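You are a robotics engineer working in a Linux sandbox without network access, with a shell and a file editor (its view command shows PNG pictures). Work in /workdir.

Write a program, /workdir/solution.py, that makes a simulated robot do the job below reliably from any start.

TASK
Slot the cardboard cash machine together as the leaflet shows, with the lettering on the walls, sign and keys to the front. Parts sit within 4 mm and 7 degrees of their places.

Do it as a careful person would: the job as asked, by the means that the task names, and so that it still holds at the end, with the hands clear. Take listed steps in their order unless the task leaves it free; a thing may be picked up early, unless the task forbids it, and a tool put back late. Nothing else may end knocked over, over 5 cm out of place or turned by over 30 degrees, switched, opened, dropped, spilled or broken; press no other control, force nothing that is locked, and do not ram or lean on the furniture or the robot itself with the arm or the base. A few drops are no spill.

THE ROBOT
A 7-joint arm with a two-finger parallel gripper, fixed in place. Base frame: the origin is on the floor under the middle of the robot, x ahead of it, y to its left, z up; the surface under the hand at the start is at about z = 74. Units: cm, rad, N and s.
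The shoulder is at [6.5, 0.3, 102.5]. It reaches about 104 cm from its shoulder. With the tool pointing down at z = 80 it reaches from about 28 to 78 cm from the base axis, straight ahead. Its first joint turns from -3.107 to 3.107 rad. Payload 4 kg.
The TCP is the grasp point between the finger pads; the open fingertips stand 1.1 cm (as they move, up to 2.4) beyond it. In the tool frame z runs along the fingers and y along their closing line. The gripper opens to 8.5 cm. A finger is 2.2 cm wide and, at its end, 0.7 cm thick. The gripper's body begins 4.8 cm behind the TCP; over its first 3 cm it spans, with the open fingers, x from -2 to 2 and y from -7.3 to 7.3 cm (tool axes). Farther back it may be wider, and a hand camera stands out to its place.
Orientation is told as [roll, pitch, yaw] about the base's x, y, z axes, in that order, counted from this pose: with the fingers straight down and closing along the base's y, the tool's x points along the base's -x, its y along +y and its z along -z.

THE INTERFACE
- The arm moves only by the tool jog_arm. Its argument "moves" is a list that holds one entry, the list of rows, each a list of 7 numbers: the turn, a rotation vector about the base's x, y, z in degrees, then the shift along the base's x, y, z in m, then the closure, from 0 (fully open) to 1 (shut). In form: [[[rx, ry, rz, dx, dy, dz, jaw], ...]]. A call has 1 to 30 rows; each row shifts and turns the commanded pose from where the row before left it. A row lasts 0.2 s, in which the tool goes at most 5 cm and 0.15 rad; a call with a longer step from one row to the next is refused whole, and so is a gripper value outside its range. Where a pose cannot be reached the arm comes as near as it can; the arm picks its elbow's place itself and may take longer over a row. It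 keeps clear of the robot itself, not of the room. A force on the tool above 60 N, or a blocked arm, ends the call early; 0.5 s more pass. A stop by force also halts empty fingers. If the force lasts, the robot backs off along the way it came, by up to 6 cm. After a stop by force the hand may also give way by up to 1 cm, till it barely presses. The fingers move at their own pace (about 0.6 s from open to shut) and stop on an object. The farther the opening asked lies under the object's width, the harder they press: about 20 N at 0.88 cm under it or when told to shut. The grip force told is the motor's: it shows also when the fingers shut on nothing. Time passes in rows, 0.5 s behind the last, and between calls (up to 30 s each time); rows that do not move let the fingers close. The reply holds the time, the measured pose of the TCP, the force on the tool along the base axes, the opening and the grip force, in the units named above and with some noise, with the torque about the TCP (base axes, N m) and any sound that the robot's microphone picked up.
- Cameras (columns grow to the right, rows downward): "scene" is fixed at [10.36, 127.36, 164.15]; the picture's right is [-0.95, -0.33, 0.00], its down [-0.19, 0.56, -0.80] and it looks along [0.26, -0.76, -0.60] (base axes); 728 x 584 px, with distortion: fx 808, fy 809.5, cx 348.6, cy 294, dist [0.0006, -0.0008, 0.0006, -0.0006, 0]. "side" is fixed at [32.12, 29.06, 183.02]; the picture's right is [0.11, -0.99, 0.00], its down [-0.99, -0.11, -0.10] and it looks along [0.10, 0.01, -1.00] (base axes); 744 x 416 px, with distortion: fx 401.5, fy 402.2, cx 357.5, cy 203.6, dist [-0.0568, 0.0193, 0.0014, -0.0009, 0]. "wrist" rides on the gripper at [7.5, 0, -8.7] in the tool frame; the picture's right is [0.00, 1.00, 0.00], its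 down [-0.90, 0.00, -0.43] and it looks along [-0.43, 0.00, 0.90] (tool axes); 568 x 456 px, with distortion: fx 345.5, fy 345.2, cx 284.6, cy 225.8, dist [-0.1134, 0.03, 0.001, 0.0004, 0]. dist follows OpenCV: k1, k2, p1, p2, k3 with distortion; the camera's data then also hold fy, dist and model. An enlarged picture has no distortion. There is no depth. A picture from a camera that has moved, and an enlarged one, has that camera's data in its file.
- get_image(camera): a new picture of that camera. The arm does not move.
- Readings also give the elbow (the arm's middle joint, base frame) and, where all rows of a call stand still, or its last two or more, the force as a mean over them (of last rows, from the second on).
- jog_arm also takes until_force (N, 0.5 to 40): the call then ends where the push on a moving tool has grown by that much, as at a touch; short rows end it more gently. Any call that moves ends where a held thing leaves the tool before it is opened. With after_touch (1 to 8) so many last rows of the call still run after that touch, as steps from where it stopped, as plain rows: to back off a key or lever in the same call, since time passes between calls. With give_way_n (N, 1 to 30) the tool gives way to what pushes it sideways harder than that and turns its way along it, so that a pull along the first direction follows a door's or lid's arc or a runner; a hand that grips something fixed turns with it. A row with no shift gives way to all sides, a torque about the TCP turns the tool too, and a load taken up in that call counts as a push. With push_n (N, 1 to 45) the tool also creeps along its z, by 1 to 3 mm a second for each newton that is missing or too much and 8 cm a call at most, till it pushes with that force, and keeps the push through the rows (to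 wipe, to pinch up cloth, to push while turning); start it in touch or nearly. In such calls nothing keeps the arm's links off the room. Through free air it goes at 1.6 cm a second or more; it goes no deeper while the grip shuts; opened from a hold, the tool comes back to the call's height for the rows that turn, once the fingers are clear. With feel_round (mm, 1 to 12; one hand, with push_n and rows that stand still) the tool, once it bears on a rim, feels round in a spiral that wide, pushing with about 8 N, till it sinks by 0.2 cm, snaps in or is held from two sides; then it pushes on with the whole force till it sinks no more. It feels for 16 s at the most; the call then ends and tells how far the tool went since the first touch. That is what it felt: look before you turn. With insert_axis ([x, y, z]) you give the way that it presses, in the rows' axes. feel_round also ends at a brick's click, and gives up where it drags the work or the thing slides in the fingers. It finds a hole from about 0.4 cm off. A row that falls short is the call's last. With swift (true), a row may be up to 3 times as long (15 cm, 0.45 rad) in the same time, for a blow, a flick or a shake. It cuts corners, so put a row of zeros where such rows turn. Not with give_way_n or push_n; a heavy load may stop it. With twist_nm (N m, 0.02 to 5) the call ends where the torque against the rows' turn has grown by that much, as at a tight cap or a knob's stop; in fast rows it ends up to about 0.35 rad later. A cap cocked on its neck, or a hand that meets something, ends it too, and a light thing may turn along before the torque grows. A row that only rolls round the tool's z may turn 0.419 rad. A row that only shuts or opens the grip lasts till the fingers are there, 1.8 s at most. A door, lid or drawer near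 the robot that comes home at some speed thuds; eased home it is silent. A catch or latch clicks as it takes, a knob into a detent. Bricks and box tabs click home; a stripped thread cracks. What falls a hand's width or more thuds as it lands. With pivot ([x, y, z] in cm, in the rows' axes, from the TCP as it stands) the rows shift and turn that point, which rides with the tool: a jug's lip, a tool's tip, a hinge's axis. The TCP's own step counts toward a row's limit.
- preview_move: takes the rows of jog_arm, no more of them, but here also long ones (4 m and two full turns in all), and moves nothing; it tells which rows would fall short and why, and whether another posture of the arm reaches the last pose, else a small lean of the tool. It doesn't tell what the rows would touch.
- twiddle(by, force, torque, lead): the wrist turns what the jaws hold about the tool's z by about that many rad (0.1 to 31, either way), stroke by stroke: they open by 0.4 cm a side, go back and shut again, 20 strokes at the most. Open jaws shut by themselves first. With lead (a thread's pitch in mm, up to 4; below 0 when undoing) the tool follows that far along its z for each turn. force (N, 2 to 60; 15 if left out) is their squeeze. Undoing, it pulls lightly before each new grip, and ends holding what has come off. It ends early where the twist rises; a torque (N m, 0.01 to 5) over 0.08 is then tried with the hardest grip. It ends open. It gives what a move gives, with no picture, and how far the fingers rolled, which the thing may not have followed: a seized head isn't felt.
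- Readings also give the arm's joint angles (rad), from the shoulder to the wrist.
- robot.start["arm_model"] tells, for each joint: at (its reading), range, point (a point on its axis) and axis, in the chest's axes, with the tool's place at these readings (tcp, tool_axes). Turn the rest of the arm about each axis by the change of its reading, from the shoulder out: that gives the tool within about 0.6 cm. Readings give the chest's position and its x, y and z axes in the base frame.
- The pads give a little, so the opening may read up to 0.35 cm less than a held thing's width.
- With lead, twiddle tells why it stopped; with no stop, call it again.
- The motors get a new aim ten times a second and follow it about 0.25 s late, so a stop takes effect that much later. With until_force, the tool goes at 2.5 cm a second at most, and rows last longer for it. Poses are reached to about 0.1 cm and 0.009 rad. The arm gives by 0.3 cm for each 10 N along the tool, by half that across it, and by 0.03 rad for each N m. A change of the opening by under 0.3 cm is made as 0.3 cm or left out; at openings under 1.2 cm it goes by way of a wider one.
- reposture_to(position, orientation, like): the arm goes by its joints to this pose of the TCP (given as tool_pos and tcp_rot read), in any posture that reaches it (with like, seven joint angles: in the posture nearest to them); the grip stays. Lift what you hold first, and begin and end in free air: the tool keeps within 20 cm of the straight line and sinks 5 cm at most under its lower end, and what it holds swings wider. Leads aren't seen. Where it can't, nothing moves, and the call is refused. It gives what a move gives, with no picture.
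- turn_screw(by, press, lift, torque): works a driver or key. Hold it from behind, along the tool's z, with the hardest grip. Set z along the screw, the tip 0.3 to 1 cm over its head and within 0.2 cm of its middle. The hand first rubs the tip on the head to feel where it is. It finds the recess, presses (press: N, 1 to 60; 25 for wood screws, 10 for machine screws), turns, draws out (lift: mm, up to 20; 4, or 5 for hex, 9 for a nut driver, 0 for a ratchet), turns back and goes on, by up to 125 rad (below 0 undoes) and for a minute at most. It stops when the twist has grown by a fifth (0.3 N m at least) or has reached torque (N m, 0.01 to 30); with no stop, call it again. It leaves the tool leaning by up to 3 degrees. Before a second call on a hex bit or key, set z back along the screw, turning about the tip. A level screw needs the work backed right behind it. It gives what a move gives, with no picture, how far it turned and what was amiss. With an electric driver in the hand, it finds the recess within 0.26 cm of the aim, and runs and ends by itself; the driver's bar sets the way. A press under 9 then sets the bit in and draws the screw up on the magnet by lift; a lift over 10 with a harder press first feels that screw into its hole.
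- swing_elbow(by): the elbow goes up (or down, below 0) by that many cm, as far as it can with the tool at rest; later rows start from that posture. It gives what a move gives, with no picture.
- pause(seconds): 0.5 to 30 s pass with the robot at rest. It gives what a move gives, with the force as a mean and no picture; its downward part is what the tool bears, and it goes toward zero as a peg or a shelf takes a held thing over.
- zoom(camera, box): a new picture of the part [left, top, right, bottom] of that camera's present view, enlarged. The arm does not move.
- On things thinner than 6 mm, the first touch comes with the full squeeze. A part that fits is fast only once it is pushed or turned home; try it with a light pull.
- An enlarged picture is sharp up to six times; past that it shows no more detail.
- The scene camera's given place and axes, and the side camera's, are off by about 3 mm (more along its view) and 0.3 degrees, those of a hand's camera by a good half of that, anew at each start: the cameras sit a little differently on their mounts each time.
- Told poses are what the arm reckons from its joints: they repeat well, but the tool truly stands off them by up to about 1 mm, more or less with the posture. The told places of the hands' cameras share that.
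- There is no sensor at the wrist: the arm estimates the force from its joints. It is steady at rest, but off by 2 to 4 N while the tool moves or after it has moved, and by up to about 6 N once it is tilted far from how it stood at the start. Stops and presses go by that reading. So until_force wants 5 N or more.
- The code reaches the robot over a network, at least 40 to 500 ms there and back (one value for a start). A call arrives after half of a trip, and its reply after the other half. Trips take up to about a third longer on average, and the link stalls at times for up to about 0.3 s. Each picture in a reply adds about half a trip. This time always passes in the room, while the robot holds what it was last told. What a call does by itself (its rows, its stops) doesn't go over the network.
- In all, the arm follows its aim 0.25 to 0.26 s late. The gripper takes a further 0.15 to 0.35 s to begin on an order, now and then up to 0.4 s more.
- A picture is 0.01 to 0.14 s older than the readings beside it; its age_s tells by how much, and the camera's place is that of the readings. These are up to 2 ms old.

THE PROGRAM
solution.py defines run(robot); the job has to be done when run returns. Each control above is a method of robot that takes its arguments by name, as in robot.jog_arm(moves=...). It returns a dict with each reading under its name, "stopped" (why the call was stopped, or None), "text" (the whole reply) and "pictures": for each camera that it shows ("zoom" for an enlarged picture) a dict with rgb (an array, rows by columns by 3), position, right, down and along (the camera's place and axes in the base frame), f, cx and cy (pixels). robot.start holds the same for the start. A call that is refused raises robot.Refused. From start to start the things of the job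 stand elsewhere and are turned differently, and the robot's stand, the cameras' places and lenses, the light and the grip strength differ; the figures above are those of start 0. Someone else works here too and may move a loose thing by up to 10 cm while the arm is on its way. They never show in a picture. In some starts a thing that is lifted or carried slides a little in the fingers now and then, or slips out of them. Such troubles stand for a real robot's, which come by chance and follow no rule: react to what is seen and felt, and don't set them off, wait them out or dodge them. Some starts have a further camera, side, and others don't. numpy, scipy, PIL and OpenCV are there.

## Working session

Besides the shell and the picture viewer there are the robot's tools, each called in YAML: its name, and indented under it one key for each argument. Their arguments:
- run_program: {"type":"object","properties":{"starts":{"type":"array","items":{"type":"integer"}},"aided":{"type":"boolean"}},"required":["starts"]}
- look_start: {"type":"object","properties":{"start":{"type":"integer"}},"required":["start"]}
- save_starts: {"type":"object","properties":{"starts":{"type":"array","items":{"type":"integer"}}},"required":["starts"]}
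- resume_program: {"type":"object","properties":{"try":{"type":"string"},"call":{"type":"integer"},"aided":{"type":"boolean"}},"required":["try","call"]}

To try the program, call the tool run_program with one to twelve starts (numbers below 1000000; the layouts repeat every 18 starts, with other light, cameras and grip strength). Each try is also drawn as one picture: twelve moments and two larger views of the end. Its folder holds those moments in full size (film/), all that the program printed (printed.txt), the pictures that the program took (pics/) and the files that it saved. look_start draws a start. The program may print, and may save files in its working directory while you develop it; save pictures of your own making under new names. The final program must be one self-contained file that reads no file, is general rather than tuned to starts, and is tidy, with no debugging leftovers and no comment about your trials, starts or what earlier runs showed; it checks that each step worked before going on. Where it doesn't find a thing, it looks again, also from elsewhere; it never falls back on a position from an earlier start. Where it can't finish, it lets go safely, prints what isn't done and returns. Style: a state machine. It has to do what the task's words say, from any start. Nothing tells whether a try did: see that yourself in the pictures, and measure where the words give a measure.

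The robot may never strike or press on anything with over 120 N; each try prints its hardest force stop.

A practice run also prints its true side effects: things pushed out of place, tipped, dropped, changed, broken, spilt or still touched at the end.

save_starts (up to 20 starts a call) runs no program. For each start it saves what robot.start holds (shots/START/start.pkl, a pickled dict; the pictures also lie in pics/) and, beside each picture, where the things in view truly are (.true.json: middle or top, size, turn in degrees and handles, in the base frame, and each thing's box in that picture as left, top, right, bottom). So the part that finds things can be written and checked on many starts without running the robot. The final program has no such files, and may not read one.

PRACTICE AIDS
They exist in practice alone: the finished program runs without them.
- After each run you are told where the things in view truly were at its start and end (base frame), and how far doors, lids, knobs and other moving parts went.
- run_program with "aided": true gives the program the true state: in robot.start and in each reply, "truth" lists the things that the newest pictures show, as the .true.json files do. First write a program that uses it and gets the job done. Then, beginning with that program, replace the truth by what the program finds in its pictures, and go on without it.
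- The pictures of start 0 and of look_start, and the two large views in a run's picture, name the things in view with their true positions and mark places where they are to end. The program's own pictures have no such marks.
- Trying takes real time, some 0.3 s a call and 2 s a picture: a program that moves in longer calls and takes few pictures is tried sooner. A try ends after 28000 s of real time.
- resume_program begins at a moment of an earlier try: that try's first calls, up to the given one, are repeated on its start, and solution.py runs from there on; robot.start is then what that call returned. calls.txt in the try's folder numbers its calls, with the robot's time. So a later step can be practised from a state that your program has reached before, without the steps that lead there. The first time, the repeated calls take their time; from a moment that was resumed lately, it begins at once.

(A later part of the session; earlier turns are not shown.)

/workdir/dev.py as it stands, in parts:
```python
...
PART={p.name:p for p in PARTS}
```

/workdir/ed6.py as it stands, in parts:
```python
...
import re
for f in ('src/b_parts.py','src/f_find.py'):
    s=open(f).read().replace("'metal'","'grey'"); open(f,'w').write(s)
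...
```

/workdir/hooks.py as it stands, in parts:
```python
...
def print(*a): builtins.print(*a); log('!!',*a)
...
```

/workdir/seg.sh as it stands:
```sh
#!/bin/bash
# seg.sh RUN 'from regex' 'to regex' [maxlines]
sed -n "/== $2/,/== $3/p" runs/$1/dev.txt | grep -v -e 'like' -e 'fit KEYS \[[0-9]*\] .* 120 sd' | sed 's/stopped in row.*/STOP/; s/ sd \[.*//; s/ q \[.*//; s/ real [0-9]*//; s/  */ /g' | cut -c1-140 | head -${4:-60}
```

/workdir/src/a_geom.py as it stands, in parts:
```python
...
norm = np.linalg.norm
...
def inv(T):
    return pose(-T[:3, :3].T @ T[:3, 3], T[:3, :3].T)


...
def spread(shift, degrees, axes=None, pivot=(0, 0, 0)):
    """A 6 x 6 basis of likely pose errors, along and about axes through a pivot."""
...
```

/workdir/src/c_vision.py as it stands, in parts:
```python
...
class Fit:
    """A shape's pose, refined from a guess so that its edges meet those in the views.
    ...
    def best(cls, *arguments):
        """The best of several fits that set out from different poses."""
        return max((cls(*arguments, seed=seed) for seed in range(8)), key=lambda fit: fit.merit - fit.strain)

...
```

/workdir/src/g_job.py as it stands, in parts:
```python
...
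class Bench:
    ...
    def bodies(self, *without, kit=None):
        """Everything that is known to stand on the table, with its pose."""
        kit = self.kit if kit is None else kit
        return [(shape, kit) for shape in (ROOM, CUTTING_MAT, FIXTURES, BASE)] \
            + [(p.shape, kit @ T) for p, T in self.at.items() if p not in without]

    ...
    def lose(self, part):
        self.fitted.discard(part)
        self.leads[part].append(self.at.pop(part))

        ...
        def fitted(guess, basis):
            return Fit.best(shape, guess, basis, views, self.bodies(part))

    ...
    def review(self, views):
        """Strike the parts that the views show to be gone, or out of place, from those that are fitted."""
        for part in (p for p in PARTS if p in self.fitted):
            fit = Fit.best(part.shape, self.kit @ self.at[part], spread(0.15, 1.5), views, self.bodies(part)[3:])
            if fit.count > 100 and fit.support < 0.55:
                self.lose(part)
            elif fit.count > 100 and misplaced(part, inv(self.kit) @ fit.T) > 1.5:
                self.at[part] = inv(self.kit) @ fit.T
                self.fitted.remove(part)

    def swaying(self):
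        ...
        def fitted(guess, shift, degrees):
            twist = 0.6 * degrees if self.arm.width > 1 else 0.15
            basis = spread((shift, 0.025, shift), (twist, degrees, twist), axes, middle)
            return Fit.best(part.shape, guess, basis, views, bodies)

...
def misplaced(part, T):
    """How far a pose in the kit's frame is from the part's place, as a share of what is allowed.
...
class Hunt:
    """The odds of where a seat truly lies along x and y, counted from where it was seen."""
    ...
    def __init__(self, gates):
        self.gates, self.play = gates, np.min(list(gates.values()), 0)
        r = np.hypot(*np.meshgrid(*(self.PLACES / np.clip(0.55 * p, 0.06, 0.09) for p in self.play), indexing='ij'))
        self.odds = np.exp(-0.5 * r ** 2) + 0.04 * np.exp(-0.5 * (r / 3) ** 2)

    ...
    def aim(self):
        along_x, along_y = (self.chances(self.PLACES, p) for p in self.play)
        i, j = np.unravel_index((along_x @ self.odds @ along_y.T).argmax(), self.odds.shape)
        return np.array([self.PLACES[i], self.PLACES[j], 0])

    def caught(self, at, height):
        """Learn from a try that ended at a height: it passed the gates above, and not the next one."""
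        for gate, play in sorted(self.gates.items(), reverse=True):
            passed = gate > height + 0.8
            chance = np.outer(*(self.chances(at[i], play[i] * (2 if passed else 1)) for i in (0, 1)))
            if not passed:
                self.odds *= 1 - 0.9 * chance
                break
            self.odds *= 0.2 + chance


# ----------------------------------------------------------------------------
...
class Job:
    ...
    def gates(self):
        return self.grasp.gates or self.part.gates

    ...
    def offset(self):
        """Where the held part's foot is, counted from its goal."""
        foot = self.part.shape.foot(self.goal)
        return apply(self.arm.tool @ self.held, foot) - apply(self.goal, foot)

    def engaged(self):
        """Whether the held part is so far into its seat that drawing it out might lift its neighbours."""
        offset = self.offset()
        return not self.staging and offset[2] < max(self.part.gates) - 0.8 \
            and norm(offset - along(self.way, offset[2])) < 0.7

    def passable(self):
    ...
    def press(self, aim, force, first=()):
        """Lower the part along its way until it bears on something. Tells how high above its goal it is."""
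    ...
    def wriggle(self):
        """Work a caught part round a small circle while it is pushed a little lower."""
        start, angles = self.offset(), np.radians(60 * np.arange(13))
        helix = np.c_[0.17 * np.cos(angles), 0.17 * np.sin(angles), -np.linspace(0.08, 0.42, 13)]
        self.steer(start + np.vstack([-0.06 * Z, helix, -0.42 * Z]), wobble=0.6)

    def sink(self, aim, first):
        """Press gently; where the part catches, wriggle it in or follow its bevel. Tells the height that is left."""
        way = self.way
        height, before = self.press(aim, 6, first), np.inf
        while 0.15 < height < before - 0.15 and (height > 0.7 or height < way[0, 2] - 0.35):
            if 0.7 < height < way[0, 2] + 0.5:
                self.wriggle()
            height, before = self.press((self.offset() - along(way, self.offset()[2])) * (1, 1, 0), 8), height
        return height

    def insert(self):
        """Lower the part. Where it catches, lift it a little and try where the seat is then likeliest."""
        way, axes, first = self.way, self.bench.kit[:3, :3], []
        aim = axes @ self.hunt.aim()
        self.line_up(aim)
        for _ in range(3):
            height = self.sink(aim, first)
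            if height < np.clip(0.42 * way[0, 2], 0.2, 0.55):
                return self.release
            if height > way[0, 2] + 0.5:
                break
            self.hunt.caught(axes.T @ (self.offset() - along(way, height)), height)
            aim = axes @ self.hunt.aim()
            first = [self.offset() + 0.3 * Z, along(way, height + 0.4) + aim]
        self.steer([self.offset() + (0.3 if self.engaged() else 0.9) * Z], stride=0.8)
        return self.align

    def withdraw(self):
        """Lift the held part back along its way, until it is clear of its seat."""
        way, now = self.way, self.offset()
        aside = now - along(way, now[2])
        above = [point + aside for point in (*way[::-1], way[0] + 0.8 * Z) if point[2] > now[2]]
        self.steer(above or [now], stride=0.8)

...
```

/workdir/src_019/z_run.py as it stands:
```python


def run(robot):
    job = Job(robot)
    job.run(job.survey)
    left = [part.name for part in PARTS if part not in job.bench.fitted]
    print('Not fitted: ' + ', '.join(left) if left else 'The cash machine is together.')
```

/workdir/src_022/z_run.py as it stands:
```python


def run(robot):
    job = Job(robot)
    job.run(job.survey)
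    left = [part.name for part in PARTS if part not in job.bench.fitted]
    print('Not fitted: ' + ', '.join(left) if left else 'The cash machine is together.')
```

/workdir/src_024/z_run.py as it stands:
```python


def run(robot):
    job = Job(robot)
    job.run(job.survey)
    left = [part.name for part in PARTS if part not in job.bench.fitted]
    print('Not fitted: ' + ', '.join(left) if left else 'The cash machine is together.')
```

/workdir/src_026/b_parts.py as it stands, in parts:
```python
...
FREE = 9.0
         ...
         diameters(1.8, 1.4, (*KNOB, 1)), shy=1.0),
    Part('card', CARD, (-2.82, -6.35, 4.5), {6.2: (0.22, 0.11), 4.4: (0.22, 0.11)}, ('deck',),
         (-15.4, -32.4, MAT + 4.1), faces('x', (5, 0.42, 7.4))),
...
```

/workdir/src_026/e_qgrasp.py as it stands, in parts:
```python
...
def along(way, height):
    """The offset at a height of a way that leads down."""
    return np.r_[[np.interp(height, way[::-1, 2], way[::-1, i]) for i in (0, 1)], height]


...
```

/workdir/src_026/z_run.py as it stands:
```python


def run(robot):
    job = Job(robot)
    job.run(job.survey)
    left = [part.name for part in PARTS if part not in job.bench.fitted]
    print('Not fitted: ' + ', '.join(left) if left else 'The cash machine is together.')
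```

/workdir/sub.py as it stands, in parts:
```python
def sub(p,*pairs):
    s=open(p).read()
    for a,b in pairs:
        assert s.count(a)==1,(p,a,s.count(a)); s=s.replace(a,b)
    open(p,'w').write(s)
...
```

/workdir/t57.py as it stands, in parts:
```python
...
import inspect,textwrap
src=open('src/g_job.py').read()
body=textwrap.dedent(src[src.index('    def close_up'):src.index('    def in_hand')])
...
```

```bash
cd /workdir && rm -rf src_028 && cp -r src src_028 && python - <<'EOF'
from sub import *
sub('src/b_parts.py',("{6.2: (0.22, 0.11), 4.4: (0.22, 0.11)}","{6.2: (0.22, 0.11), 4.4: (FREE, 0.11)}"))
sub('src/g_job.py',
("""            fit = Fit.best(part.shape, self.kit @ self.at[part], spread(0.15, 1.5), views, self.bodies(part)[3:])
            if fit.count > 100 and fit.support < 0.55:
                self.lose(part)
            elif fit.count > 100 and misplaced(part, inv(self.kit) @ fit.T) > 1.5:
                self.at[part] = inv(self.kit) @ fit.T
                self.fitted.remove(part)
""","""            T, bodies = self.kit @ self.at[part], self.bodies(part)[3:]
            fit = Fit.best(part.shape, T, spread(0.15, 1.5), views, bodies)
            if fit.count < 100 or (fit.support > 0.55 and misplaced(part, inv(self.kit) @ fit.T) < 1.5):
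                continue
            still = Fit.best(part.shape, T, spread(0.06, 0.4), views, bodies)
            if max(fit.support, still.support) < 0.55:
                self.lose(part)
            elif fit.merit > still.merit + 0.04:
                self.at[part] = inv(self.kit) @ fit.T
                self.fitted.remove(part)
"""),
("""        \"\"\"Lower the part. Where it catches, lift it a little and try where the seat is then likeliest.\"\"\"
""","""        \"\"\"Lower the part. Where it catches, lift it a little and try where the seat is then likeliest.

        An engaged part draws its hosts along, so a new look tells little and is put off.
        \"\"\"
"""),
("""        for _ in range(3):
            height = self.sink(aim, first)
""","""        for tries in range(1, 8):
            height = self.sink(aim, first)
"""),
("""            first = [self.offset() + 0.3 * Z, along(way, height + 0.4) + aim]
""","""            first = [self.offset() + 0.3 * Z, along(way, height + 0.4) + aim]
            if tries >= 3 and not self.engaged():
                break
"""))
EOF
python - <<'EOF'
import sys; sys.path.insert(0,'/workdir')
from dev import *
for name,h in (('card',4.3),('back wall',3),('back wall',11),('screen',3)):
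    H=Hunt(PART[name].gates); out=[]
    for i in range(9):
        a=H.aim(); out.append(tuple(int(round(100*x)) for x in a[:2])); H.caught(a,h)
    print(name,h,out)
EOF
```

```text
card 4.3 [(0, 0), (0, 0), (0, -9), (0, 9), (0, 9), (0, -9), (0, -9), (0, 9), (0, 3)]
back wall 3 [(0, 0), (0, 0), (-21, 0), (21, 0), (-36, 0), (36, 0), (0, 0), (48, 0), (-48, 0)]
back wall 11 [(0, 0), (0, 0), (0, -21), (0, 21), (0, -36), (0, 36), (0, 0), (0, -48), (0, 48)]
screen 3 [(0, 0), (0, 0), (-21, 0), (21, 0), (-36, 0), (36, 0), (0, 0), (48, 0), (-48, 0)]
```

```bash
cd /workdir && python - <<'EOF'
from sub import *
sub('src/g_job.py',
("self.gates, self.play = gates, np.min(list(gates.values()), 0)","self.gates, self.play = dict(gates), np.min(list(gates.values()), 0)"),
("""            self.odds *= 0.2 + chance
""","""            self.odds *= 0.2 + chance
            del self.gates[gate]
"""))
sub('src/b_parts.py',("{6.2: (0.22, 0.11), 4.4: (FREE, 0.11)}","{6.2: (0.22, 0.12), 4.4: (FREE, 0.12)}"))
EOF
python - <<'EOF'
import sys; sys.path.insert(0,'/workdir')
from dev import *
for name,hs in (('card',[4.3]*9),('card',[6.2]*9),('back wall',[3]*9),('back wall',[11,11]+[3]*7),('screen',[3]*9)):
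    H=Hunt(PART[name].gates); out=[]
    for h in hs:
        a=H.aim(); out.append(tuple(int(round(100*x)) for x in a[:2])); H.caught(a,h)
    print(name,h,out)
EOF
```

```text
card 4.3 [(0, 0), (0, 0), (0, 12), (0, -15), (0, 18), (0, -15), (0, 0), (0, -30), (0, 30)]
card 6.2 [(0, 0), (0, 0), (0, -15), (0, 15), (-33, 0), (33, 0), (15, 24), (-15, -24), (-27, 21)]
back wall 3 [(0, 0), (0, 0), (-21, 0), (21, 0), (-36, 0), (36, 0), (0, 0), (-48, 0), (48, 0)]
back wall 3 [(0, 0), (0, 0), (0, -21), (-24, -27), (24, -27), (0, -21), (42, -27), (-42, -27), (-15, -24)]
screen 3 [(0, 0), (0, 0), (-21, 0), (21, 0), (-36, 0), (36, 0), (0, 0), (-48, 0), (48, 0)]
```

```bash
cd /workdir && cat build.py && python build.py dev limit=2500 patience=8 "from=028_start91/card:approach"
```

```text
import glob,sys,pickle,base64
# build.py            -> final;  build.py dev [upto=N] [limit=S] [from=RUN:label[:nth]]
src=''.join(open(f).read() for f in sorted(glob.glob('/workdir/src/[a-y]_*.py')))
if sys.argv[1:2]==['dev']:
    o={}
    for a in sys.argv[2:]:
        k,v=a.split('=')
        if k=='from':
            run,label,*n=v.split('/'); L=pickle.load(open(glob.glob(f'/workdir/runs/{run}')[0]+'/log.pkl','rb'))
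            call,label,data=[s for s in L['states'] if s[1]==label][int(n[0]) if n else 0]
            o.update(state=base64.b64encode(data).decode(),at=label.split(':')[1],call=call); print('resume',run,'call',call)
        elif k=='tail': o['tail']=v
        else: o[k]=int(v)
    src+='\n\nOPTIONS='+repr(o)+'\n'+open('/workdir/hooks.py').read()+(open(o['tail']).read() if 'tail' in o else '')
else: src+=open('/workdir/src/z_run.py').read()
open('/workdir/solution.py','w').write(src)
compile(src,'solution.py','exec'); print(len(src.splitlines()),'lines')
resume 028_start91 call 419
2470 lines
```

resume_program:
  try: "028_start91"
  call: 419

```text
start 91: the program ran to its end; ended at 1133 s after 117 calls; force stops 0; side effects: none; picture: runs/029_start91/film.png
truly, at the start (base frame, cm): yellow motor middle [37.4, 16.1, 75.7], turned 36.0 degrees; red battery middle [41.9, -16.3, 74.8], turned 25.0 degrees; card sleeve middle [39.5, 2.5, 77.5], turned -90.0 degrees; white receipt roll middle [36.6, 7.9, 76.3], turned 62.0 degrees; roller bearer middle [40.0, 58.5, 77.4], turned 0.0 degrees; roller bearer middle [40.0, 54.3, 77.4], turned 0.0 degrees; note roller middle [37.0, 46.5, 76.3], turned 0.0 degrees; note roller middle [42.0, 46.5, 76.3], turned 0.0 degrees; play money bundle middle [36.8, 36.2, 75.4], turned -88.0 degrees; side wall middle [43.0, 67.5, 82.9], turned 0.0 degrees; side wall middle [43.0, 63.0, 82.9], turned 0.0 degrees; front wall middle [55.0, 0.0, 77.8], turned -90.0 degrees; back wall middle [65.0, 0.0, 81.8], turned -90.0 degrees; screen panel middle [60.0, 0.0, 78.8], turned -90.0 degrees; deck panel middle [60.8, 57.5, 77.0], turned -90.0 degrees; key block middle [35.2, 26.3, 75.4], turned 167.0 degrees
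truly, at the end (base frame, cm): yellow motor middle [52.2, 25.8, 76.9], turned 0.0 degrees; red battery middle [59.6, 25.0, 78.4], turned 90.0 degrees; card sleeve middle [52.2, 22.7, 78.7], turned -90.0 degrees; white receipt roll middle [59.9, 31.9, 78.1], turned 47.0 degrees; roller bearer middle [52.9, 35.7, 78.0], turned 0.0 degrees; roller bearer middle [52.9, 28.5, 78.0], turned 0.0 degrees; note roller middle [55.1, 32.2, 79.0], turned 0.0 degrees; note roller middle [50.7, 32.1, 79.0], turned 0.0 degrees; play money bundle middle [53.0, 32.1, 80.5], turned 90.0 degrees; side wall middle [55.0, 37.4, 83.5], turned 0.0 degrees; side wall middle [55.0, 20.4, 83.5], turned 0.0 degrees; front wall middle [48.5, 28.9, 79.6], turned -90.0 degrees; back wall middle [61.7, 28.9, 83.6], turned -90.0 degrees; screen panel middle [58.0, 29.0, 86.6], turned -90.0 degrees; deck panel middle [51.8, 28.9, 83.6], turned -90.0 degrees; key block middle [52.0, 29.4, 83.5], turned -90.0 degrees
fitted 19 sim 1132.3 real 1943
```

```bash
cd /workdir && ./seg.sh 029_start91 'card:align' 'key block:plan' 90 | grep -v -e 'fit CARD' -e 'jog 15 t'
```

```text
== card:align call 432
 fit group [433] [ 0.02 -0.17 0.01 -0.07 0.10 -0.12] 0.91/0.60 315
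 fit group [434] [-0.08 0.15 -0.02 0.12 0.10 0.10] 0.96/0.55 500
 fit group [433, 434] [-0.01 -0.01 -0.01 0.02 0.00 -0.17] 0.98/0.70 510
== card:insert call 434
 435 jog 2 un=8 t 922.8 off [-0.04 0.04 6.68] rot [-0.14 0.29 -0.27] F [0.4, -1.1, 0.2] w 0.29 33.3 3s 
 436 jog 20 un=6 t 925.5 off [0.00 0.02 6.03] rot [-0.14 0.29 -0.33] F [0.6, -1.1, 0.5] w 0.29 33.8 9s STOP
 438 jog 20 un=8 t 932.0 off [-0.03 -0.03 4.21] rot [-0.37 0.35 -0.04] F [0.0, -0.3, 3.9] w 0.29 33.7 12s STOP
 440 jog 19 un=8 t 937.6 off [0.09 0.05 4.19] rot [-0.14 0.18 0.07] F [-0.5, -1.1, 2.3] w 0.29 33.8 10s STOP
 441 jog 20 un=6 t 939.8 off [-0.05 -0.06 4.23] rot [-0.14 0.29 0.07] F [-0.8, -0.8, 0.1] w 0.29 33.9 11s STOP
 443 jog 19 un=8 t 945.5 off [ 0.06 -0.06 4.18] rot [-0.26 0.18 0.07] F [-0.4, -0.1, 1.4] w 0.29 33.7 9s STOP
 444 jog 20 un=6 t 947.7 off [-0.05 0.07 4.20] rot [-0.37 0.23 -0.04] F [-0.1, -0.4, -0.2] w 0.29 34.0 10s STOP
 446 jog 19 un=8 t 953.5 off [-0.02 0.14 4.18] rot [-0.20 0.23 -0.04] F [0.1, 0.2, 1.6] w 0.29 33.3 8s STOP
 447 jog 20 un=6 t 955.6 off [-0.06 -0.08 4.20] rot [-0.08 0.23 -0.04] F [-0.9, 1.1, 0.1] w 0.29 33.6 11s STOP
 449 jog 19 un=8 t 961.3 off [ 0.01 -0.07 4.18] rot [-0.14 0.18 -0.33] F [0.1, 1.2, 2.2] w 0.29 33.7 9s STOP
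 450 jog 20 un=6 t 963.5 off [-0.03 0.05 4.20] rot [-0.26 0.18 0.07] F [-0.7, -0.3, 0.1] w 0.29 33.9 10s STOP
 452 jog 19 un=8 t 969.2 off [0.01 0.21 4.18] rot [-0.14 0.29 -0.16] F [-1.6, 0.7, 1.5] w 0.29 33.6 9s STOP
 453 jog 20 un=6 t 971.5 off [-0.04 -0.13 4.20] rot [-0.03 0.23 -0.04] F [-0.4, 1.4, 0.5] w 0.29 33.5 11s STOP
 455 jog 19 un=8 t 977.2 off [-0.02 -0.20 4.18] rot [-0.14 0.18 -0.16] F [-0.2, 1.0, 2.2] w 0.29 33.9 9s STOP
 456 jog 20 un=6 t 979.3 off [-0.02 -0.08 4.20] rot [-0.37 0.18 -0.16] F [0.8, 0.3, 0.3] w 0.29 33.6 12s STOP
 458 jog 19 un=8 t 985.0 off [ 0.04 -0.02 4.20] rot [-0.43 0.18 -0.04] F [0.1, 0.0, 1.9] w 0.29 34.0 9s STOP
 459 jog 1 t 986.1 off [-0.09 -0.08 4.29] rot [-0.37 0.35 -0.04] F [0.1, 0.3, -2.0] w 0.29 33.3 6s 
== card:align call 459
 fit group [460] [-0.01 -0.24 0.15 -0.07 0.07 0.02] 0.89/0.56 311
 fit group [461] [-0.10 0.11 -0.04 -0.02 0.06 0.00] 0.90/0.52 497
 fit group [460, 461] [-0.02 -0.03 -0.01 -0.06 0.01 -0.16] 0.99/0.70 391
== card:insert call 461
 462 jog 2 un=8 t 989.9 off [0.05 0.38 4.28] rot [ 0.37 -0.02 -0.02] F [-0.7, -0.8, -0.7] w 0.29 33.7 10s 
 463 jog 19 un=6 t 995.0 off [ 0.00 0.31 -0.03] rot [ 0.37 -0.02 -0.02] F [-0.1, -1.2, 0.6] w 0.29 33.3 19s STOP
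== card:release call 463
 464 jog 1 t 996.9 off [ 0.01 0.31 -0.03] rot [ 0.37 -0.02 -0.02] F [-0.2, -1.4, 0.0] w 1.28 0.0 6s 
 465 jog 3 t 998.5 [52.3, 22.6, 89.46] F [-0.3, -0.7, -1.0] w 1.28 0.1 2s 
== card:verify call 465
 fit group [466] [-0.01 -0.09 0.05 -0.11 0.02 0.05] 0.84/0.54 294
 fit group [467] [-0.10 0.11 0.01 0.09 0.07 0.03] 0.91/0.51 499
 seated card [ 0.03 0.03 -0.09 -0.75 -1.81 0.77]
== card:choose call 467 mem 125
== key block:plan call 467
```

```bash
cd /workdir && grep -n -A6 'def along' src/*.py; grep -n -A8 'def swayed' src/*.py; grep -n 'HOVER' src/*.py | head -3; grep -h -B1 -A0 ' jog 1 t .* off' runs/02[78]_*/dev.txt | grep -A1 'un=8.*STOP\|un=8.*stopped' | grep -v '^--' | sed 's/.*off \[/[/; s/\] rot.*F/ F/; s/ w .*//' | paste - - | head -24
```

```text
src/e_qgrasp.py:59:def along(way, height):
src/e_qgrasp.py-60-    """The offset at a height of a way that leads down."""
src/e_qgrasp.py-61-    return np.r_[[np.interp(height, way[::-1, 2], way[::-1, i]) for i in (0, 1)], height]
src/e_qgrasp.py-62-
src/e_qgrasp.py-63-
src/e_qgrasp.py-64-def swayed(way, gate, offset):
src/e_qgrasp.py-65-    """The way, bent so as to meet leaning walls at a gate and to set them upright below it."""
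src/e_qgrasp.py:64:def swayed(way, gate, offset):
src/e_qgrasp.py-65-    """The way, bent so as to meet leaning walls at a gate and to set them upright below it."""
src/e_qgrasp.py-66-    heights = np.unique([*way[:, 2], gate, gate - 3])[::-1]
src/e_qgrasp.py-67-    return np.array([along(way, z) + offset * np.clip((z - gate) / 3 + 1, 0, z / gate) for z in heights])
src/e_qgrasp.py-68-
src/e_qgrasp.py-69-
src/e_qgrasp.py-70-def strain(chain, tools):
src/e_qgrasp.py-71-    """How awkward each tool pose is for the arm: infinite where it cannot be taken."""
src/e_qgrasp.py-72-    lean = np.degrees(np.arccos((-tools[:, 2, 2]).clip(-1, 1)))
src/e_qgrasp.py:8:HOVER = 1.2
src/e_qgrasp.py:134:        hover = shifted(goals[g], way[0] + HOVER * Z)
src/e_qgrasp.py:139:    table = np.array([priced(T, at, way[0] + HOVER * Z, costs + 0.3 * (1 + (T @ tools)[:, 2, 2]))
[ 0.19 -0.03  6.61 F [0.9, -0.8, 0.8]	[ 0.09 -0.05  7.33 F [0.9, 0.5, 0.4]
[-0.03 -0.06  4.16 F [-2.5, -0.5, 1.7]	[-0.14 -0.09  4.38 F [-1.6, 1.2, -1.0]
[-0.14 -0.12  4.16 F [0.1, 1.2, 1.9]	[-0.15 -0.10  4.23 F [0.8, 0.6, -3.3]
[-0.07 -0.03  4.06 F [-0.9, 2.1, 2.1]	[-0.11 -0.05  4.12 F [0.0, 2.9, -1.8]
[0.14 0.04 4.11 F [-0.7, 0.1, 2.5]	[-0.02  0.03  4.26 F [0.6, 2.6, -1.3]
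[-0.12 -0.09  4.07 F [0.2, 2.0, 0.7]	[-0.19 -0.08  4.15 F [2.2, 2.7, -2.4]
[0.04 0.03 4.09 F [-0.7, -0.1, 2.8]	[-0.01  0.01  4.25 F [0.2, 0.9, 0.5]
[ 0.01 -0.10  4.15 F [-0.4, 0.1, 4.3]	[-0.03 -0.11  4.22 F [0.8, 0.8, -0.9]
[-0.02 -0.09  4.15 F [-0.1, 2.9, 0.7]	[-0.05 -0.07  4.20 F [0.6, 3.9, -2.7]
[-0.17 -0.02  4.04 F [0.0, 2.6, 1.4]	[-0.27 -0.09  4.20 F [0.1, 3.5, -2.6]
[ 0.18 -0.00  3.79 F [-1.3, 1.8, -0.6]	[ 0.06 -0.07  3.93 F [-1.2, 2.2, -3.6]
[-0.01 -0.06  3.52 F [-0.8, 2.0, 0.4]	[-0.13 -0.05  3.62 F [2.6, 2.6, -1.1]
[-0.04  0.02  3.67 F [-0.1, 3.2, 2.6]	[-0.15  0.07  3.69 F [0.6, 3.9, -2.4]
[-0.10 -0.04  3.58 F [-1.4, 2.4, 1.2]	[-0.23 -0.05  3.71 F [2.4, 2.8, -2.0]
[-0.16 -0.01  3.58 F [-1.3, 3.6, 1.2]	[-0.28 -0.05  3.67 F [-1.1, 3.4, -2.2]
[0.04 0.04 4.32 F [-1.1, -0.2, 1.4]	[-0.06 -0.06  4.44 F [-1.0, 0.6, -1.0]
[ 0.09 -0.09  4.20 F [0.0, 0.9, 2.7]	[ 0.01 -0.14  4.30 F [0.5, 1.1, -0.7]
[-0.16 -0.05  4.12 F [0.4, 1.4, 2.0]	[-0.22 -0.17  4.20 F [1.8, 2.3, -2.1]
[0.02 0.01 3.42 F [-0.2, 0.9, 3.6]	[-0.02 -0.03  3.57 F [1.4, 1.2, -0.7]
[-0.02 -0.01  3.98 F [-0.4, -0.2, 2.2]	[-0.07 -0.06  4.14 F [0.0, 0.4, -0.8]
[ 0.02 -0.03  4.12 F [0.2, 1.0, 1.4]	[-0.06 -0.11  4.21 F [-0.3, 1.9, -1.6]
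[ 0.15 -0.11  4.05 F [-1.2, 1.8, 1.2]	[ 0.04 -0.19  4.24 F [-0.8, 1.9, -1.0]
[-0.13  0.03  4.12 F [0.7, -1.1, 1.2]	[-0.19 -0.08  4.25 F [0.7, -0.5, -1.5]
[-0.09  0.03  4.17 F [-0.5, -0.1, 4.2]	[-0.13  0.02  4.24 F [0.9, 0.5, 0.2]
```

```bash
cd /workdir && python - <<'EOF'
from sub import *
sub('src/g_job.py',
("""    def engaged(self):
        \"\"\"Whether the held part is so far into its seat that drawing it out might lift its neighbours.\"\"\"
        offset = self.offset()
        return not self.staging and offset[2] < max(self.part.gates) - 0.8 \\
            and norm(offset - along(self.way, offset[2])) < 0.7
""","""    def astray(self):
        \"\"\"How far the held part's foot is beside its way.\"\"\"
        return self.offset() - along(self.way, self.offset()[2])

    def engaged(self):
        \"\"\"Whether the held part is so far into its seat that drawing it out might lift its neighbours.\"\"\"
        return not self.staging and self.offset()[2] < max(self.part.gates) - 0.8 and norm(self.astray()) < 0.7
"""),
("""        \"\"\"Press gently; where the part catches, wriggle it in or follow its bevel. Tells the height that is left.\"\"\"
        way = self.way
        height, before = self.press(aim, 6, first), np.inf
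        while 0.15 < height < before - 0.15 and (height > 0.7 or height < way[0, 2] - 0.35):
            if 0.7 < height < way[0, 2] + 0.5:
                self.wriggle()
            height, before = self.press((self.offset() - along(way, self.offset()[2])) * (1, 1, 0), 8), height
        return height
""","""        \"\"\"Press gently; where the part catches, wriggle it in or follow its bevel.

        Tells the height that is left, and how far beside its way the part came down on what holds it up.
        \"\"\"
        top, height, before = self.way[0, 2], self.press(aim, 6, first), np.inf
        landed = self.astray()
        while 0.15 < height < before - 0.15 and (height > 0.7 or height < top - 0.35):
            landed = self.astray()
            if 0.7 < height < top + 0.5:
                self.wriggle()
            height, before = self.press(self.astray(), 8), height
        return height, landed
"""),
("""            height = self.sink(aim, first)
""","""            height, landed = self.sink(aim, first)
"""),
("""            self.hunt.caught(axes.T @ (self.offset() - along(way, height)), height)
""","""            self.hunt.caught(axes.T @ landed, height)
"""),
("""            first = [self.offset() + 0.3 * Z, along(way, height + 0.4) + aim]
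""","""            first = [self.offset() + 0.55 * Z, along(way, height + 0.65) + aim]
"""),
("""(0.3 if self.engaged() else 0.9) * Z""","""(0.5 if self.engaged() else 0.9) * Z"""),
("""        way, now = self.way, self.offset()
        aside = now - along(way, now[2])
        above = [point + aside for point in (*way[::-1], way[0] + 0.8 * Z) if point[2] > now[2]]
""","""        way, now = self.way, self.offset()
        above = [point + self.astray() for point in (*way[::-1], way[0] + 0.8 * Z) if point[2] > now[2]]
"""))
EOF
sed -n '/def line_up/,/def withdraw/p' src/g_job.py; python build.py dev limit=700 patience=8 upto=16 "from=028_start91/card:approach"
```

```text
    def line_up(self, aim):
        """Set the part square, just above the beginning of its way, or where it is if it is engaged."""
        way = self.way
        target = along(way, self.offset()[2] if self.engaged() else way[0, 2] + 0.45) + aim
        for i in range(3):
            askew = apart(self.arm.tool @ self.held, self.goal)[1] > (0.35, 0.6, 1.0)[i]
            if askew or norm((self.offset() - target)[:2]) > 0.15 or i == 0:
                self.steer([target + 0.35 * Z, target], askew, stride=0.6, until_force=8)

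    def press(self, aim, force, first=()):
        """Lower the part along its way until it bears on something. Tells how high above its goal it is."""
        way, offsets = self.way, list(first)
        while True:
            z = (offsets or [self.offset()])[-1][2]
            while z > -0.3 and len(offsets) < 20:
                z -= 0.3 if 0.9 < z < way[0, 2] - 0.6 else 0.15
                offsets.append(along(way, z) + aim)
            free = self.steer(offsets, until_force=force)
            if not free or z <= -0.3 or self.offset()[2] > z + 0.3:
                return self.offset()[2]
            offsets = []

    def wriggle(self):
        """Work a caught part round a small circle while it is pushed a little lower."""
        start, angles = self.offset(), np.radians(60 * np.arange(13))
        helix = np.c_[0.17 * np.cos(angles), 0.17 * np.sin(angles), -np.linspace(0.08, 0.42, 13)]
        self.steer(start + np.vstack([-0.06 * Z, helix, -0.42 * Z]), wobble=0.6)

    def sink(self, aim, first):
        """Press gently; where the part catches, wriggle it in or follow its bevel.

        Tells the height that is left, and how far beside its way the part came down on what holds it up.
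        """
        top, height, before = self.way[0, 2], self.press(aim, 6, first), np.inf
        landed = self.astray()
        while 0.15 < height < before - 0.15 and (height > 0.7 or height < top - 0.35):
            landed = self.astray()
            if 0.7 < height < top + 0.5:
                self.wriggle()
            height, before = self.press(self.astray(), 8), height
        return height, landed

    def insert(self):
        """Lower the part. Where it catches, lift it a little and try where the seat is then likeliest.

        An engaged part draws its hosts along, so a new look tells little and is put off.
        """
        way, axes, first = self.way, self.bench.kit[:3, :3], []
        aim = axes @ self.hunt.aim()
        self.line_up(aim)
        for tries in range(1, 8):
            height, landed = self.sink(aim, first)
            if height < np.clip(0.42 * way[0, 2], 0.2, 0.55):
                return self.release
            if height > way[0, 2] + 0.5:
                break
            self.hunt.caught(axes.T @ landed, height)
            aim = axes @ self.hunt.aim()
            first = [self.offset() + 0.55 * Z, along(way, height + 0.65) + aim]
            if tries >= 3 and not self.engaged():
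                break
        self.steer([self.offset() + (0.5 if self.engaged() else 0.9) * Z], stride=0.8)
        return self.align

    def withdraw(self):
resume 028_start91 call 419
2475 lines
```

resume_program:
  try: "028_start91"
  call: 419

```text
start 91: the program ran to its end; ended at 977 s after 37 calls; force stops 0; side effects: none; picture: runs/030_start91/film.png
truly, at the start (base frame, cm): yellow motor middle [37.4, 16.1, 75.7], turned 36.0 degrees; red battery middle [41.9, -16.3, 74.8], turned 25.0 degrees; card sleeve middle [39.5, 2.5, 77.5], turned -90.0 degrees; white receipt roll middle [36.6, 7.9, 76.3], turned 62.0 degrees; roller bearer middle [40.0, 58.5, 77.4], turned 0.0 degrees; roller bearer middle [40.0, 54.3, 77.4], turned 0.0 degrees; note roller middle [37.0, 46.5, 76.3], turned 0.0 degrees; note roller middle [42.0, 46.5, 76.3], turned 0.0 degrees; play money bundle middle [36.8, 36.2, 75.4], turned -88.0 degrees; side wall middle [43.0, 67.5, 82.9], turned 0.0 degrees; side wall middle [43.0, 63.0, 82.9], turned 0.0 degrees; front wall middle [55.0, 0.0, 77.8], turned -90.0 degrees; back wall middle [65.0, 0.0, 81.8], turned -90.0 degrees; screen panel middle [60.0, 0.0, 78.8], turned -90.0 degrees; deck panel middle [60.8, 57.5, 77.0], turned -90.0 degrees; key block middle [35.2, 26.3, 75.4], turned 167.0 degrees
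truly, at the end (base frame, cm): red battery middle [59.6, 25.0, 78.4], turned 90.0 degrees; card sleeve middle [52.2, 22.6, 78.7], turned -90.0 degrees; white receipt roll middle [59.8, 31.9, 78.1], turned 47.0 degrees; side wall middle [55.0, 37.4, 83.5], turned 0.0 degrees; side wall middle [55.0, 20.4, 83.5], turned 0.0 degrees; front wall middle [48.4, 29.0, 79.6], turned -90.0 degrees; back wall middle [61.6, 28.9, 83.6], turned -90.0 degrees; screen panel middle [58.0, 29.0, 86.6], turned -90.0 degrees; deck panel middle [51.8, 28.9, 83.7], turned -90.0 degrees; key block middle [35.2, 26.3, 75.4], turned 167.0 degrees; purple cash card middle [52.1, 22.6, 81.2], turned 0.0 degrees; roof panel middle [48.3, 0.0, 76.3], turned -90.0 degrees; orange sign middle [49.0, 48.0, 77.1], turned -90.0 degrees; slotted base middle [55.0, 29.0, 77.6], turned -90.0 degrees; blue work board middle [50.5, 29.0, 75.3], turned -90.0 degrees; cash machine leaflet middle [85.3, 29.5, 87.3], turned -94.0 degrees
fitted 16 sim 975.5 real 305
```

```bash
cd /workdir && ./seg.sh 030_start91 'card:align' 'key block:plan' 90 | grep -v -e 'fit CARD' -e 'jog 15 t'; python build.py dev limit=900 patience=8 upto=16 "from=028_start107/card:approach"
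```

```text
== card:align call 432
 fit group [433] [ 0.03 -0.15 0.03 -0.08 0.08 -0.06] 0.86/0.55 294
 fit group [434] [-0.09 0.14 -0.02 0.12 0.10 0.06] 0.96/0.55 500
 fit group [433, 434] [ 0.01 -0.02 0.01 0.02 0.02 -0.21] 0.98/0.70 487
== card:insert call 434
 435 jog 2 un=8 t 921.9 off [0.02 0.11 6.63] rot [0.24 0.32 0.16] F [-1.2, -0.8, -0.8] w 0.29 33.6 4s 
 436 jog 20 un=6 t 924.3 off [-0.06 -0.04 6.14] rot [0.24 0.32 0.16] F [-0.6, -0.5, 0.4] w 0.29 33.4 9s STOP
 438 jog 20 un=8 t 931.0 off [-0.04 0.06 4.35] rot [0.41 0.20 0.05] F [-0.6, -1.3, 1.0] w 0.29 33.5 14s STOP
 440 jog 19 un=8 t 936.6 off [0.11 0.08 4.33] rot [ 0.81 -0.09 0.16] F [0.2, -0.4, 3.0] w 0.29 33.4 10s STOP
 441 jog 20 un=6 t 939.0 off [-0.11 -0.07 4.34] rot [0.41 0.20 0.16] F [-0.8, 0.4, 1.4] w 0.29 33.7 13s STOP
 443 jog 19 un=8 t 944.7 off [-0.07 -0.03 4.31] rot [0.64 0.09 0.22] F [-0.9, 0.4, 1.8] w 0.29 33.9 10s STOP
 444 jog 20 un=6 t 947.1 off [-0.04 -0.03 4.34] rot [0.52 0.09 0.22] F [-0.4, 1.2, 0.9] w 0.29 33.7 13s STOP
 446 jog 19 un=8 t 952.8 off [-0.01 0.02 4.31] rot [0.30 0.09 0.34] F [-0.4, 1.3, 2.7] w 0.29 33.7 10s STOP
 447 jog 20 un=6 t 955.2 off [-0.05 0.09 4.33] rot [0.30 0.09 0.34] F [-1.6, 0.0, 1.1] w 0.29 33.8 10s STOP
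 449 jog 19 un=8 t 961.0 off [-0.02 0.23 4.31] rot [0.75 0.20 0.46] F [-1.1, -0.2, 2.7] w 0.29 33.7 8s STOP
 450 jog 20 un=6 t 963.3 off [-0.01 0.21 4.34] rot [0.75 0.20 0.46] F [-1.6, -0.6, 1.3] w 0.29 34.1 10s STOP
 452 jog 19 un=8 t 972.0 off [-0.05 0.17 0.14] rot [0.75 0.09 0.16] F [0.2, 0.5, -0.3] w 0.29 33.7 18s STOP
== card:release call 452
 453 jog 1 t 973.9 off [-0.03 0.18 0.14] rot [0.75 0.09 0.16] F [0.4, 0.3, -1.4] w 1.28 0.2 5s 
 454 jog 3 t 975.5 [52.39, 22.5, 89.52] F [0.5, 0.1, -0.8] w 1.28 0.1 2s 
== card:verify call 454
 fit group [455] [-0.06 -0.12 0.07 -0.15 0.03 0.21] 0.85/0.50 308
 fit group [456] [-0.10 0.15 -0.02 0.07 0.13 -0.03] 0.89/0.53 500
 seated card [ 0.03 0.02 -0.04 -0.30 -1.35 0.32]
resume 028_start107 call 388
2475 lines
```

resume_program:
  try: "028_start107"
  call: 388

```text
start 107: the program ran to its end; ended at 618 s after 0 calls; force stops 0; side effects: none; picture: runs/031_start107/film.png
truly, at the start (base frame, cm): yellow motor middle [42.5, 5.0, 75.5], turned -155.0 degrees; red battery middle [45.6, -3.2, 77.2], turned 20.0 degrees; card sleeve middle [52.2, -7.6, 77.5], turned 167.0 degrees; white receipt roll middle [52.0, -19.1, 76.3], turned 151.0 degrees; roller bearer middle [50.0, 48.5, 77.4], turned 0.0 degrees; roller bearer middle [50.0, 44.3, 77.4], turned 0.0 degrees; note roller middle [47.0, 36.5, 76.3], turned 0.0 degrees; note roller middle [52.0, 36.5, 76.3], turned 0.0 degrees; play money bundle middle [47.3, 23.1, 75.4], turned -1.0 degrees; side wall middle [53.0, 57.5, 82.9], turned 0.0 degrees; side wall middle [53.0, 53.0, 82.9], turned 0.0 degrees; front wall middle [65.0, -10.0, 77.8], turned -90.0 degrees; back wall middle [75.0, -10.0, 81.8], turned -90.0 degrees; screen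 panel middle [70.0, -10.0, 78.8], turned -90.0 degrees; deck panel middle [70.8, 47.5, 77.0], turned -90.0 degrees; key block middle [49.0, 14.5, 75.4], turned -90.0 degrees
truly, at the end (base frame, cm): yellow motor middle [62.2, 16.0, 76.9], turned 0.0 degrees; red battery middle [69.5, 15.0, 78.4], turned -91.0 degrees; card sleeve middle [62.2, 12.7, 78.7], turned -90.0 degrees; white receipt roll middle [69.9, 22.0, 78.1], turned 145.0 degrees; roller bearer middle [62.9, 25.9, 78.0], turned 0.0 degrees; roller bearer middle [62.8, 18.6, 78.0], turned 0.0 degrees; note roller middle [65.0, 22.1, 79.0], turned -167.0 degrees; note roller middle [60.6, 22.2, 79.0], turned -161.0 degrees; play money bundle middle [63.0, 22.2, 80.5], turned -90.0 degrees; side wall middle [65.1, 27.5, 83.5], turned 0.0 degrees; side wall middle [65.0, 10.5, 83.5], turned 0.0 degrees; front wall middle [58.5, 19.0, 79.6], turned -90.0 degrees; back wall middle [71.6, 18.9, 83.6], turned -90.0 degrees; screen panel middle [68.1, 19.0, 86.6], turned -90.0 degrees; deck panel middle [62.0, 18.9, 83.6], turned -90.0 degrees; key block middle [49.0, 14.5, 75.4], turned -90.0 degrees
fitted 15 sim 0 real 945
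```

```bash
cd /workdir && ./seg.sh 031_start107 'card:align' 'key block:plan' 90 | grep -v -e 'fit CARD' -e 'jog 15 t'
```

```text
(no output)
```

```bash
cd /workdir && python build.py dev limit=2200 patience=8 upto=16 "from=028_start107/card:approach"
```

```text
resume 028_start107 call 388
2475 lines
```

resume_program:
  try: "028_start107"
  call: 388

```text
start 107: the program ran to its end; ended at 649 s after 22 calls; force stops 0; side effects: none; picture: runs/032_start107/film.png
truly, at the start (base frame, cm): yellow motor middle [42.5, 5.0, 75.5], turned -155.0 degrees; red battery middle [45.6, -3.2, 77.2], turned 20.0 degrees; card sleeve middle [52.2, -7.6, 77.5], turned 167.0 degrees; white receipt roll middle [52.0, -19.1, 76.3], turned 151.0 degrees; roller bearer middle [50.0, 48.5, 77.4], turned 0.0 degrees; roller bearer middle [50.0, 44.3, 77.4], turned 0.0 degrees; note roller middle [47.0, 36.5, 76.3], turned 0.0 degrees; note roller middle [52.0, 36.5, 76.3], turned 0.0 degrees; play money bundle middle [47.3, 23.1, 75.4], turned -1.0 degrees; side wall middle [53.0, 57.5, 82.9], turned 0.0 degrees; side wall middle [53.0, 53.0, 82.9], turned 0.0 degrees; front wall middle [65.0, -10.0, 77.8], turned -90.0 degrees; back wall middle [75.0, -10.0, 81.8], turned -90.0 degrees; screen panel middle [70.0, -10.0, 78.8], turned -90.0 degrees; deck panel middle [70.8, 47.5, 77.0], turned -90.0 degrees; key block middle [49.0, 14.5, 75.4], turned -90.0 degrees
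truly, at the end (base frame, cm): red battery middle [69.5, 15.0, 78.4], turned -91.0 degrees; card sleeve middle [62.3, 12.7, 78.7], turned -90.0 degrees; white receipt roll middle [69.9, 22.0, 78.1], turned 145.0 degrees; side wall middle [65.1, 27.5, 83.5], turned 0.0 degrees; side wall middle [65.0, 10.5, 83.5], turned 0.0 degrees; front wall middle [58.5, 19.0, 79.6], turned -90.0 degrees; back wall middle [71.6, 18.9, 83.6], turned -90.0 degrees; screen panel middle [68.1, 19.0, 86.6], turned -90.0 degrees; deck panel middle [62.0, 18.9, 83.6], turned -90.0 degrees; key block middle [49.0, 14.5, 75.4], turned -90.0 degrees; purple cash card middle [62.2, 12.7, 81.2], turned 0.0 degrees; roof panel middle [58.3, -10.0, 76.3], turned -90.0 degrees; orange sign middle [59.0, 38.0, 77.1], turned -90.0 degrees; slotted base middle [65.0, 19.0, 77.6], turned -90.0 degrees; blue work board middle [60.5, 19.0, 75.3], turned -90.0 degrees; cash machine leaflet middle [90.6, 26.8, 87.3], turned -93.0 degrees
fitted 16 sim 648.6 real 68
```

```bash
cd /workdir && ./seg.sh 032_start107 'card:align' 'key block:plan' 90 | grep -v -e 'fit CARD' -e 'jog 15 t'
```

```text
== card:align call 400
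 fit group [401] [ 0.10 -0.10 0.00 -0.07 0.06 -0.08] 0.89/0.55 304
 fit group [402] [ 0.03 -0.02 -0.01 0.08 0.01 -0.01] 0.92/0.52 458
 fit group [401, 402] [ 0.00 0.01 0.00 -0.02 -0.01 0.08] 0.99/0.62 478
== card:insert call 402
 403 jog 2 un=8 t 636.9 off [-0.03 -0.04 6.69] rot [-0.01 0.08 0.17] F [-0.1, 1.1, 0.8] w 0.29 34.1 3s 
 404 jog 20 un=6 t 641.5 off [0.04 0.07 1.83] rot [-0.01 0.03 0.17] F [0.2, 2.6, 0.8] w 0.29 33.7 9s 
 405 jog 11 un=6 t 644.4 off [-0.02 0.01 0.15] rot [-0.01 0.03 0.17] F [-1.7, 0.5, 1.0] w 0.29 34.1 10s STOP
 406 jog 4 un=8 t 646.0 off [-0.01 0.02 0.15] rot [-0.01 0.03 0.17] F [-3.2, -0.3, 0.3] w 0.29 33.7 6s STOP
== card:release call 406
 407 jog 1 t 647.2 off [-0.02 0.02 0.13] rot [-0.01 0.08 0.17] F [-3.0, -0.3, -0.8] w 1.4 0.1 3s 
 408 jog 3 t 648.6 [62.29, 12.48, 89.99] F [-1.0, 0.7, -0.6] w 1.4 0.0 1s 
== card:verify call 408
 fit group [409] [ 0.08 -0.08 -0.00 -0.06 -0.01 -0.10] 0.84/0.54 312
 fit group [410] [ 0.04 -0.04 0.02 0.10 0.10 -0.04] 0.87/0.50 471
 seated card [-0.03 0.03 0.07 -0.75 -0.10 0.82]
```

```bash
cd /workdir && python build.py && python unused.py; python build.py dev limit=4800 patience=8
```

```text
2344 lines
2475 lines
```

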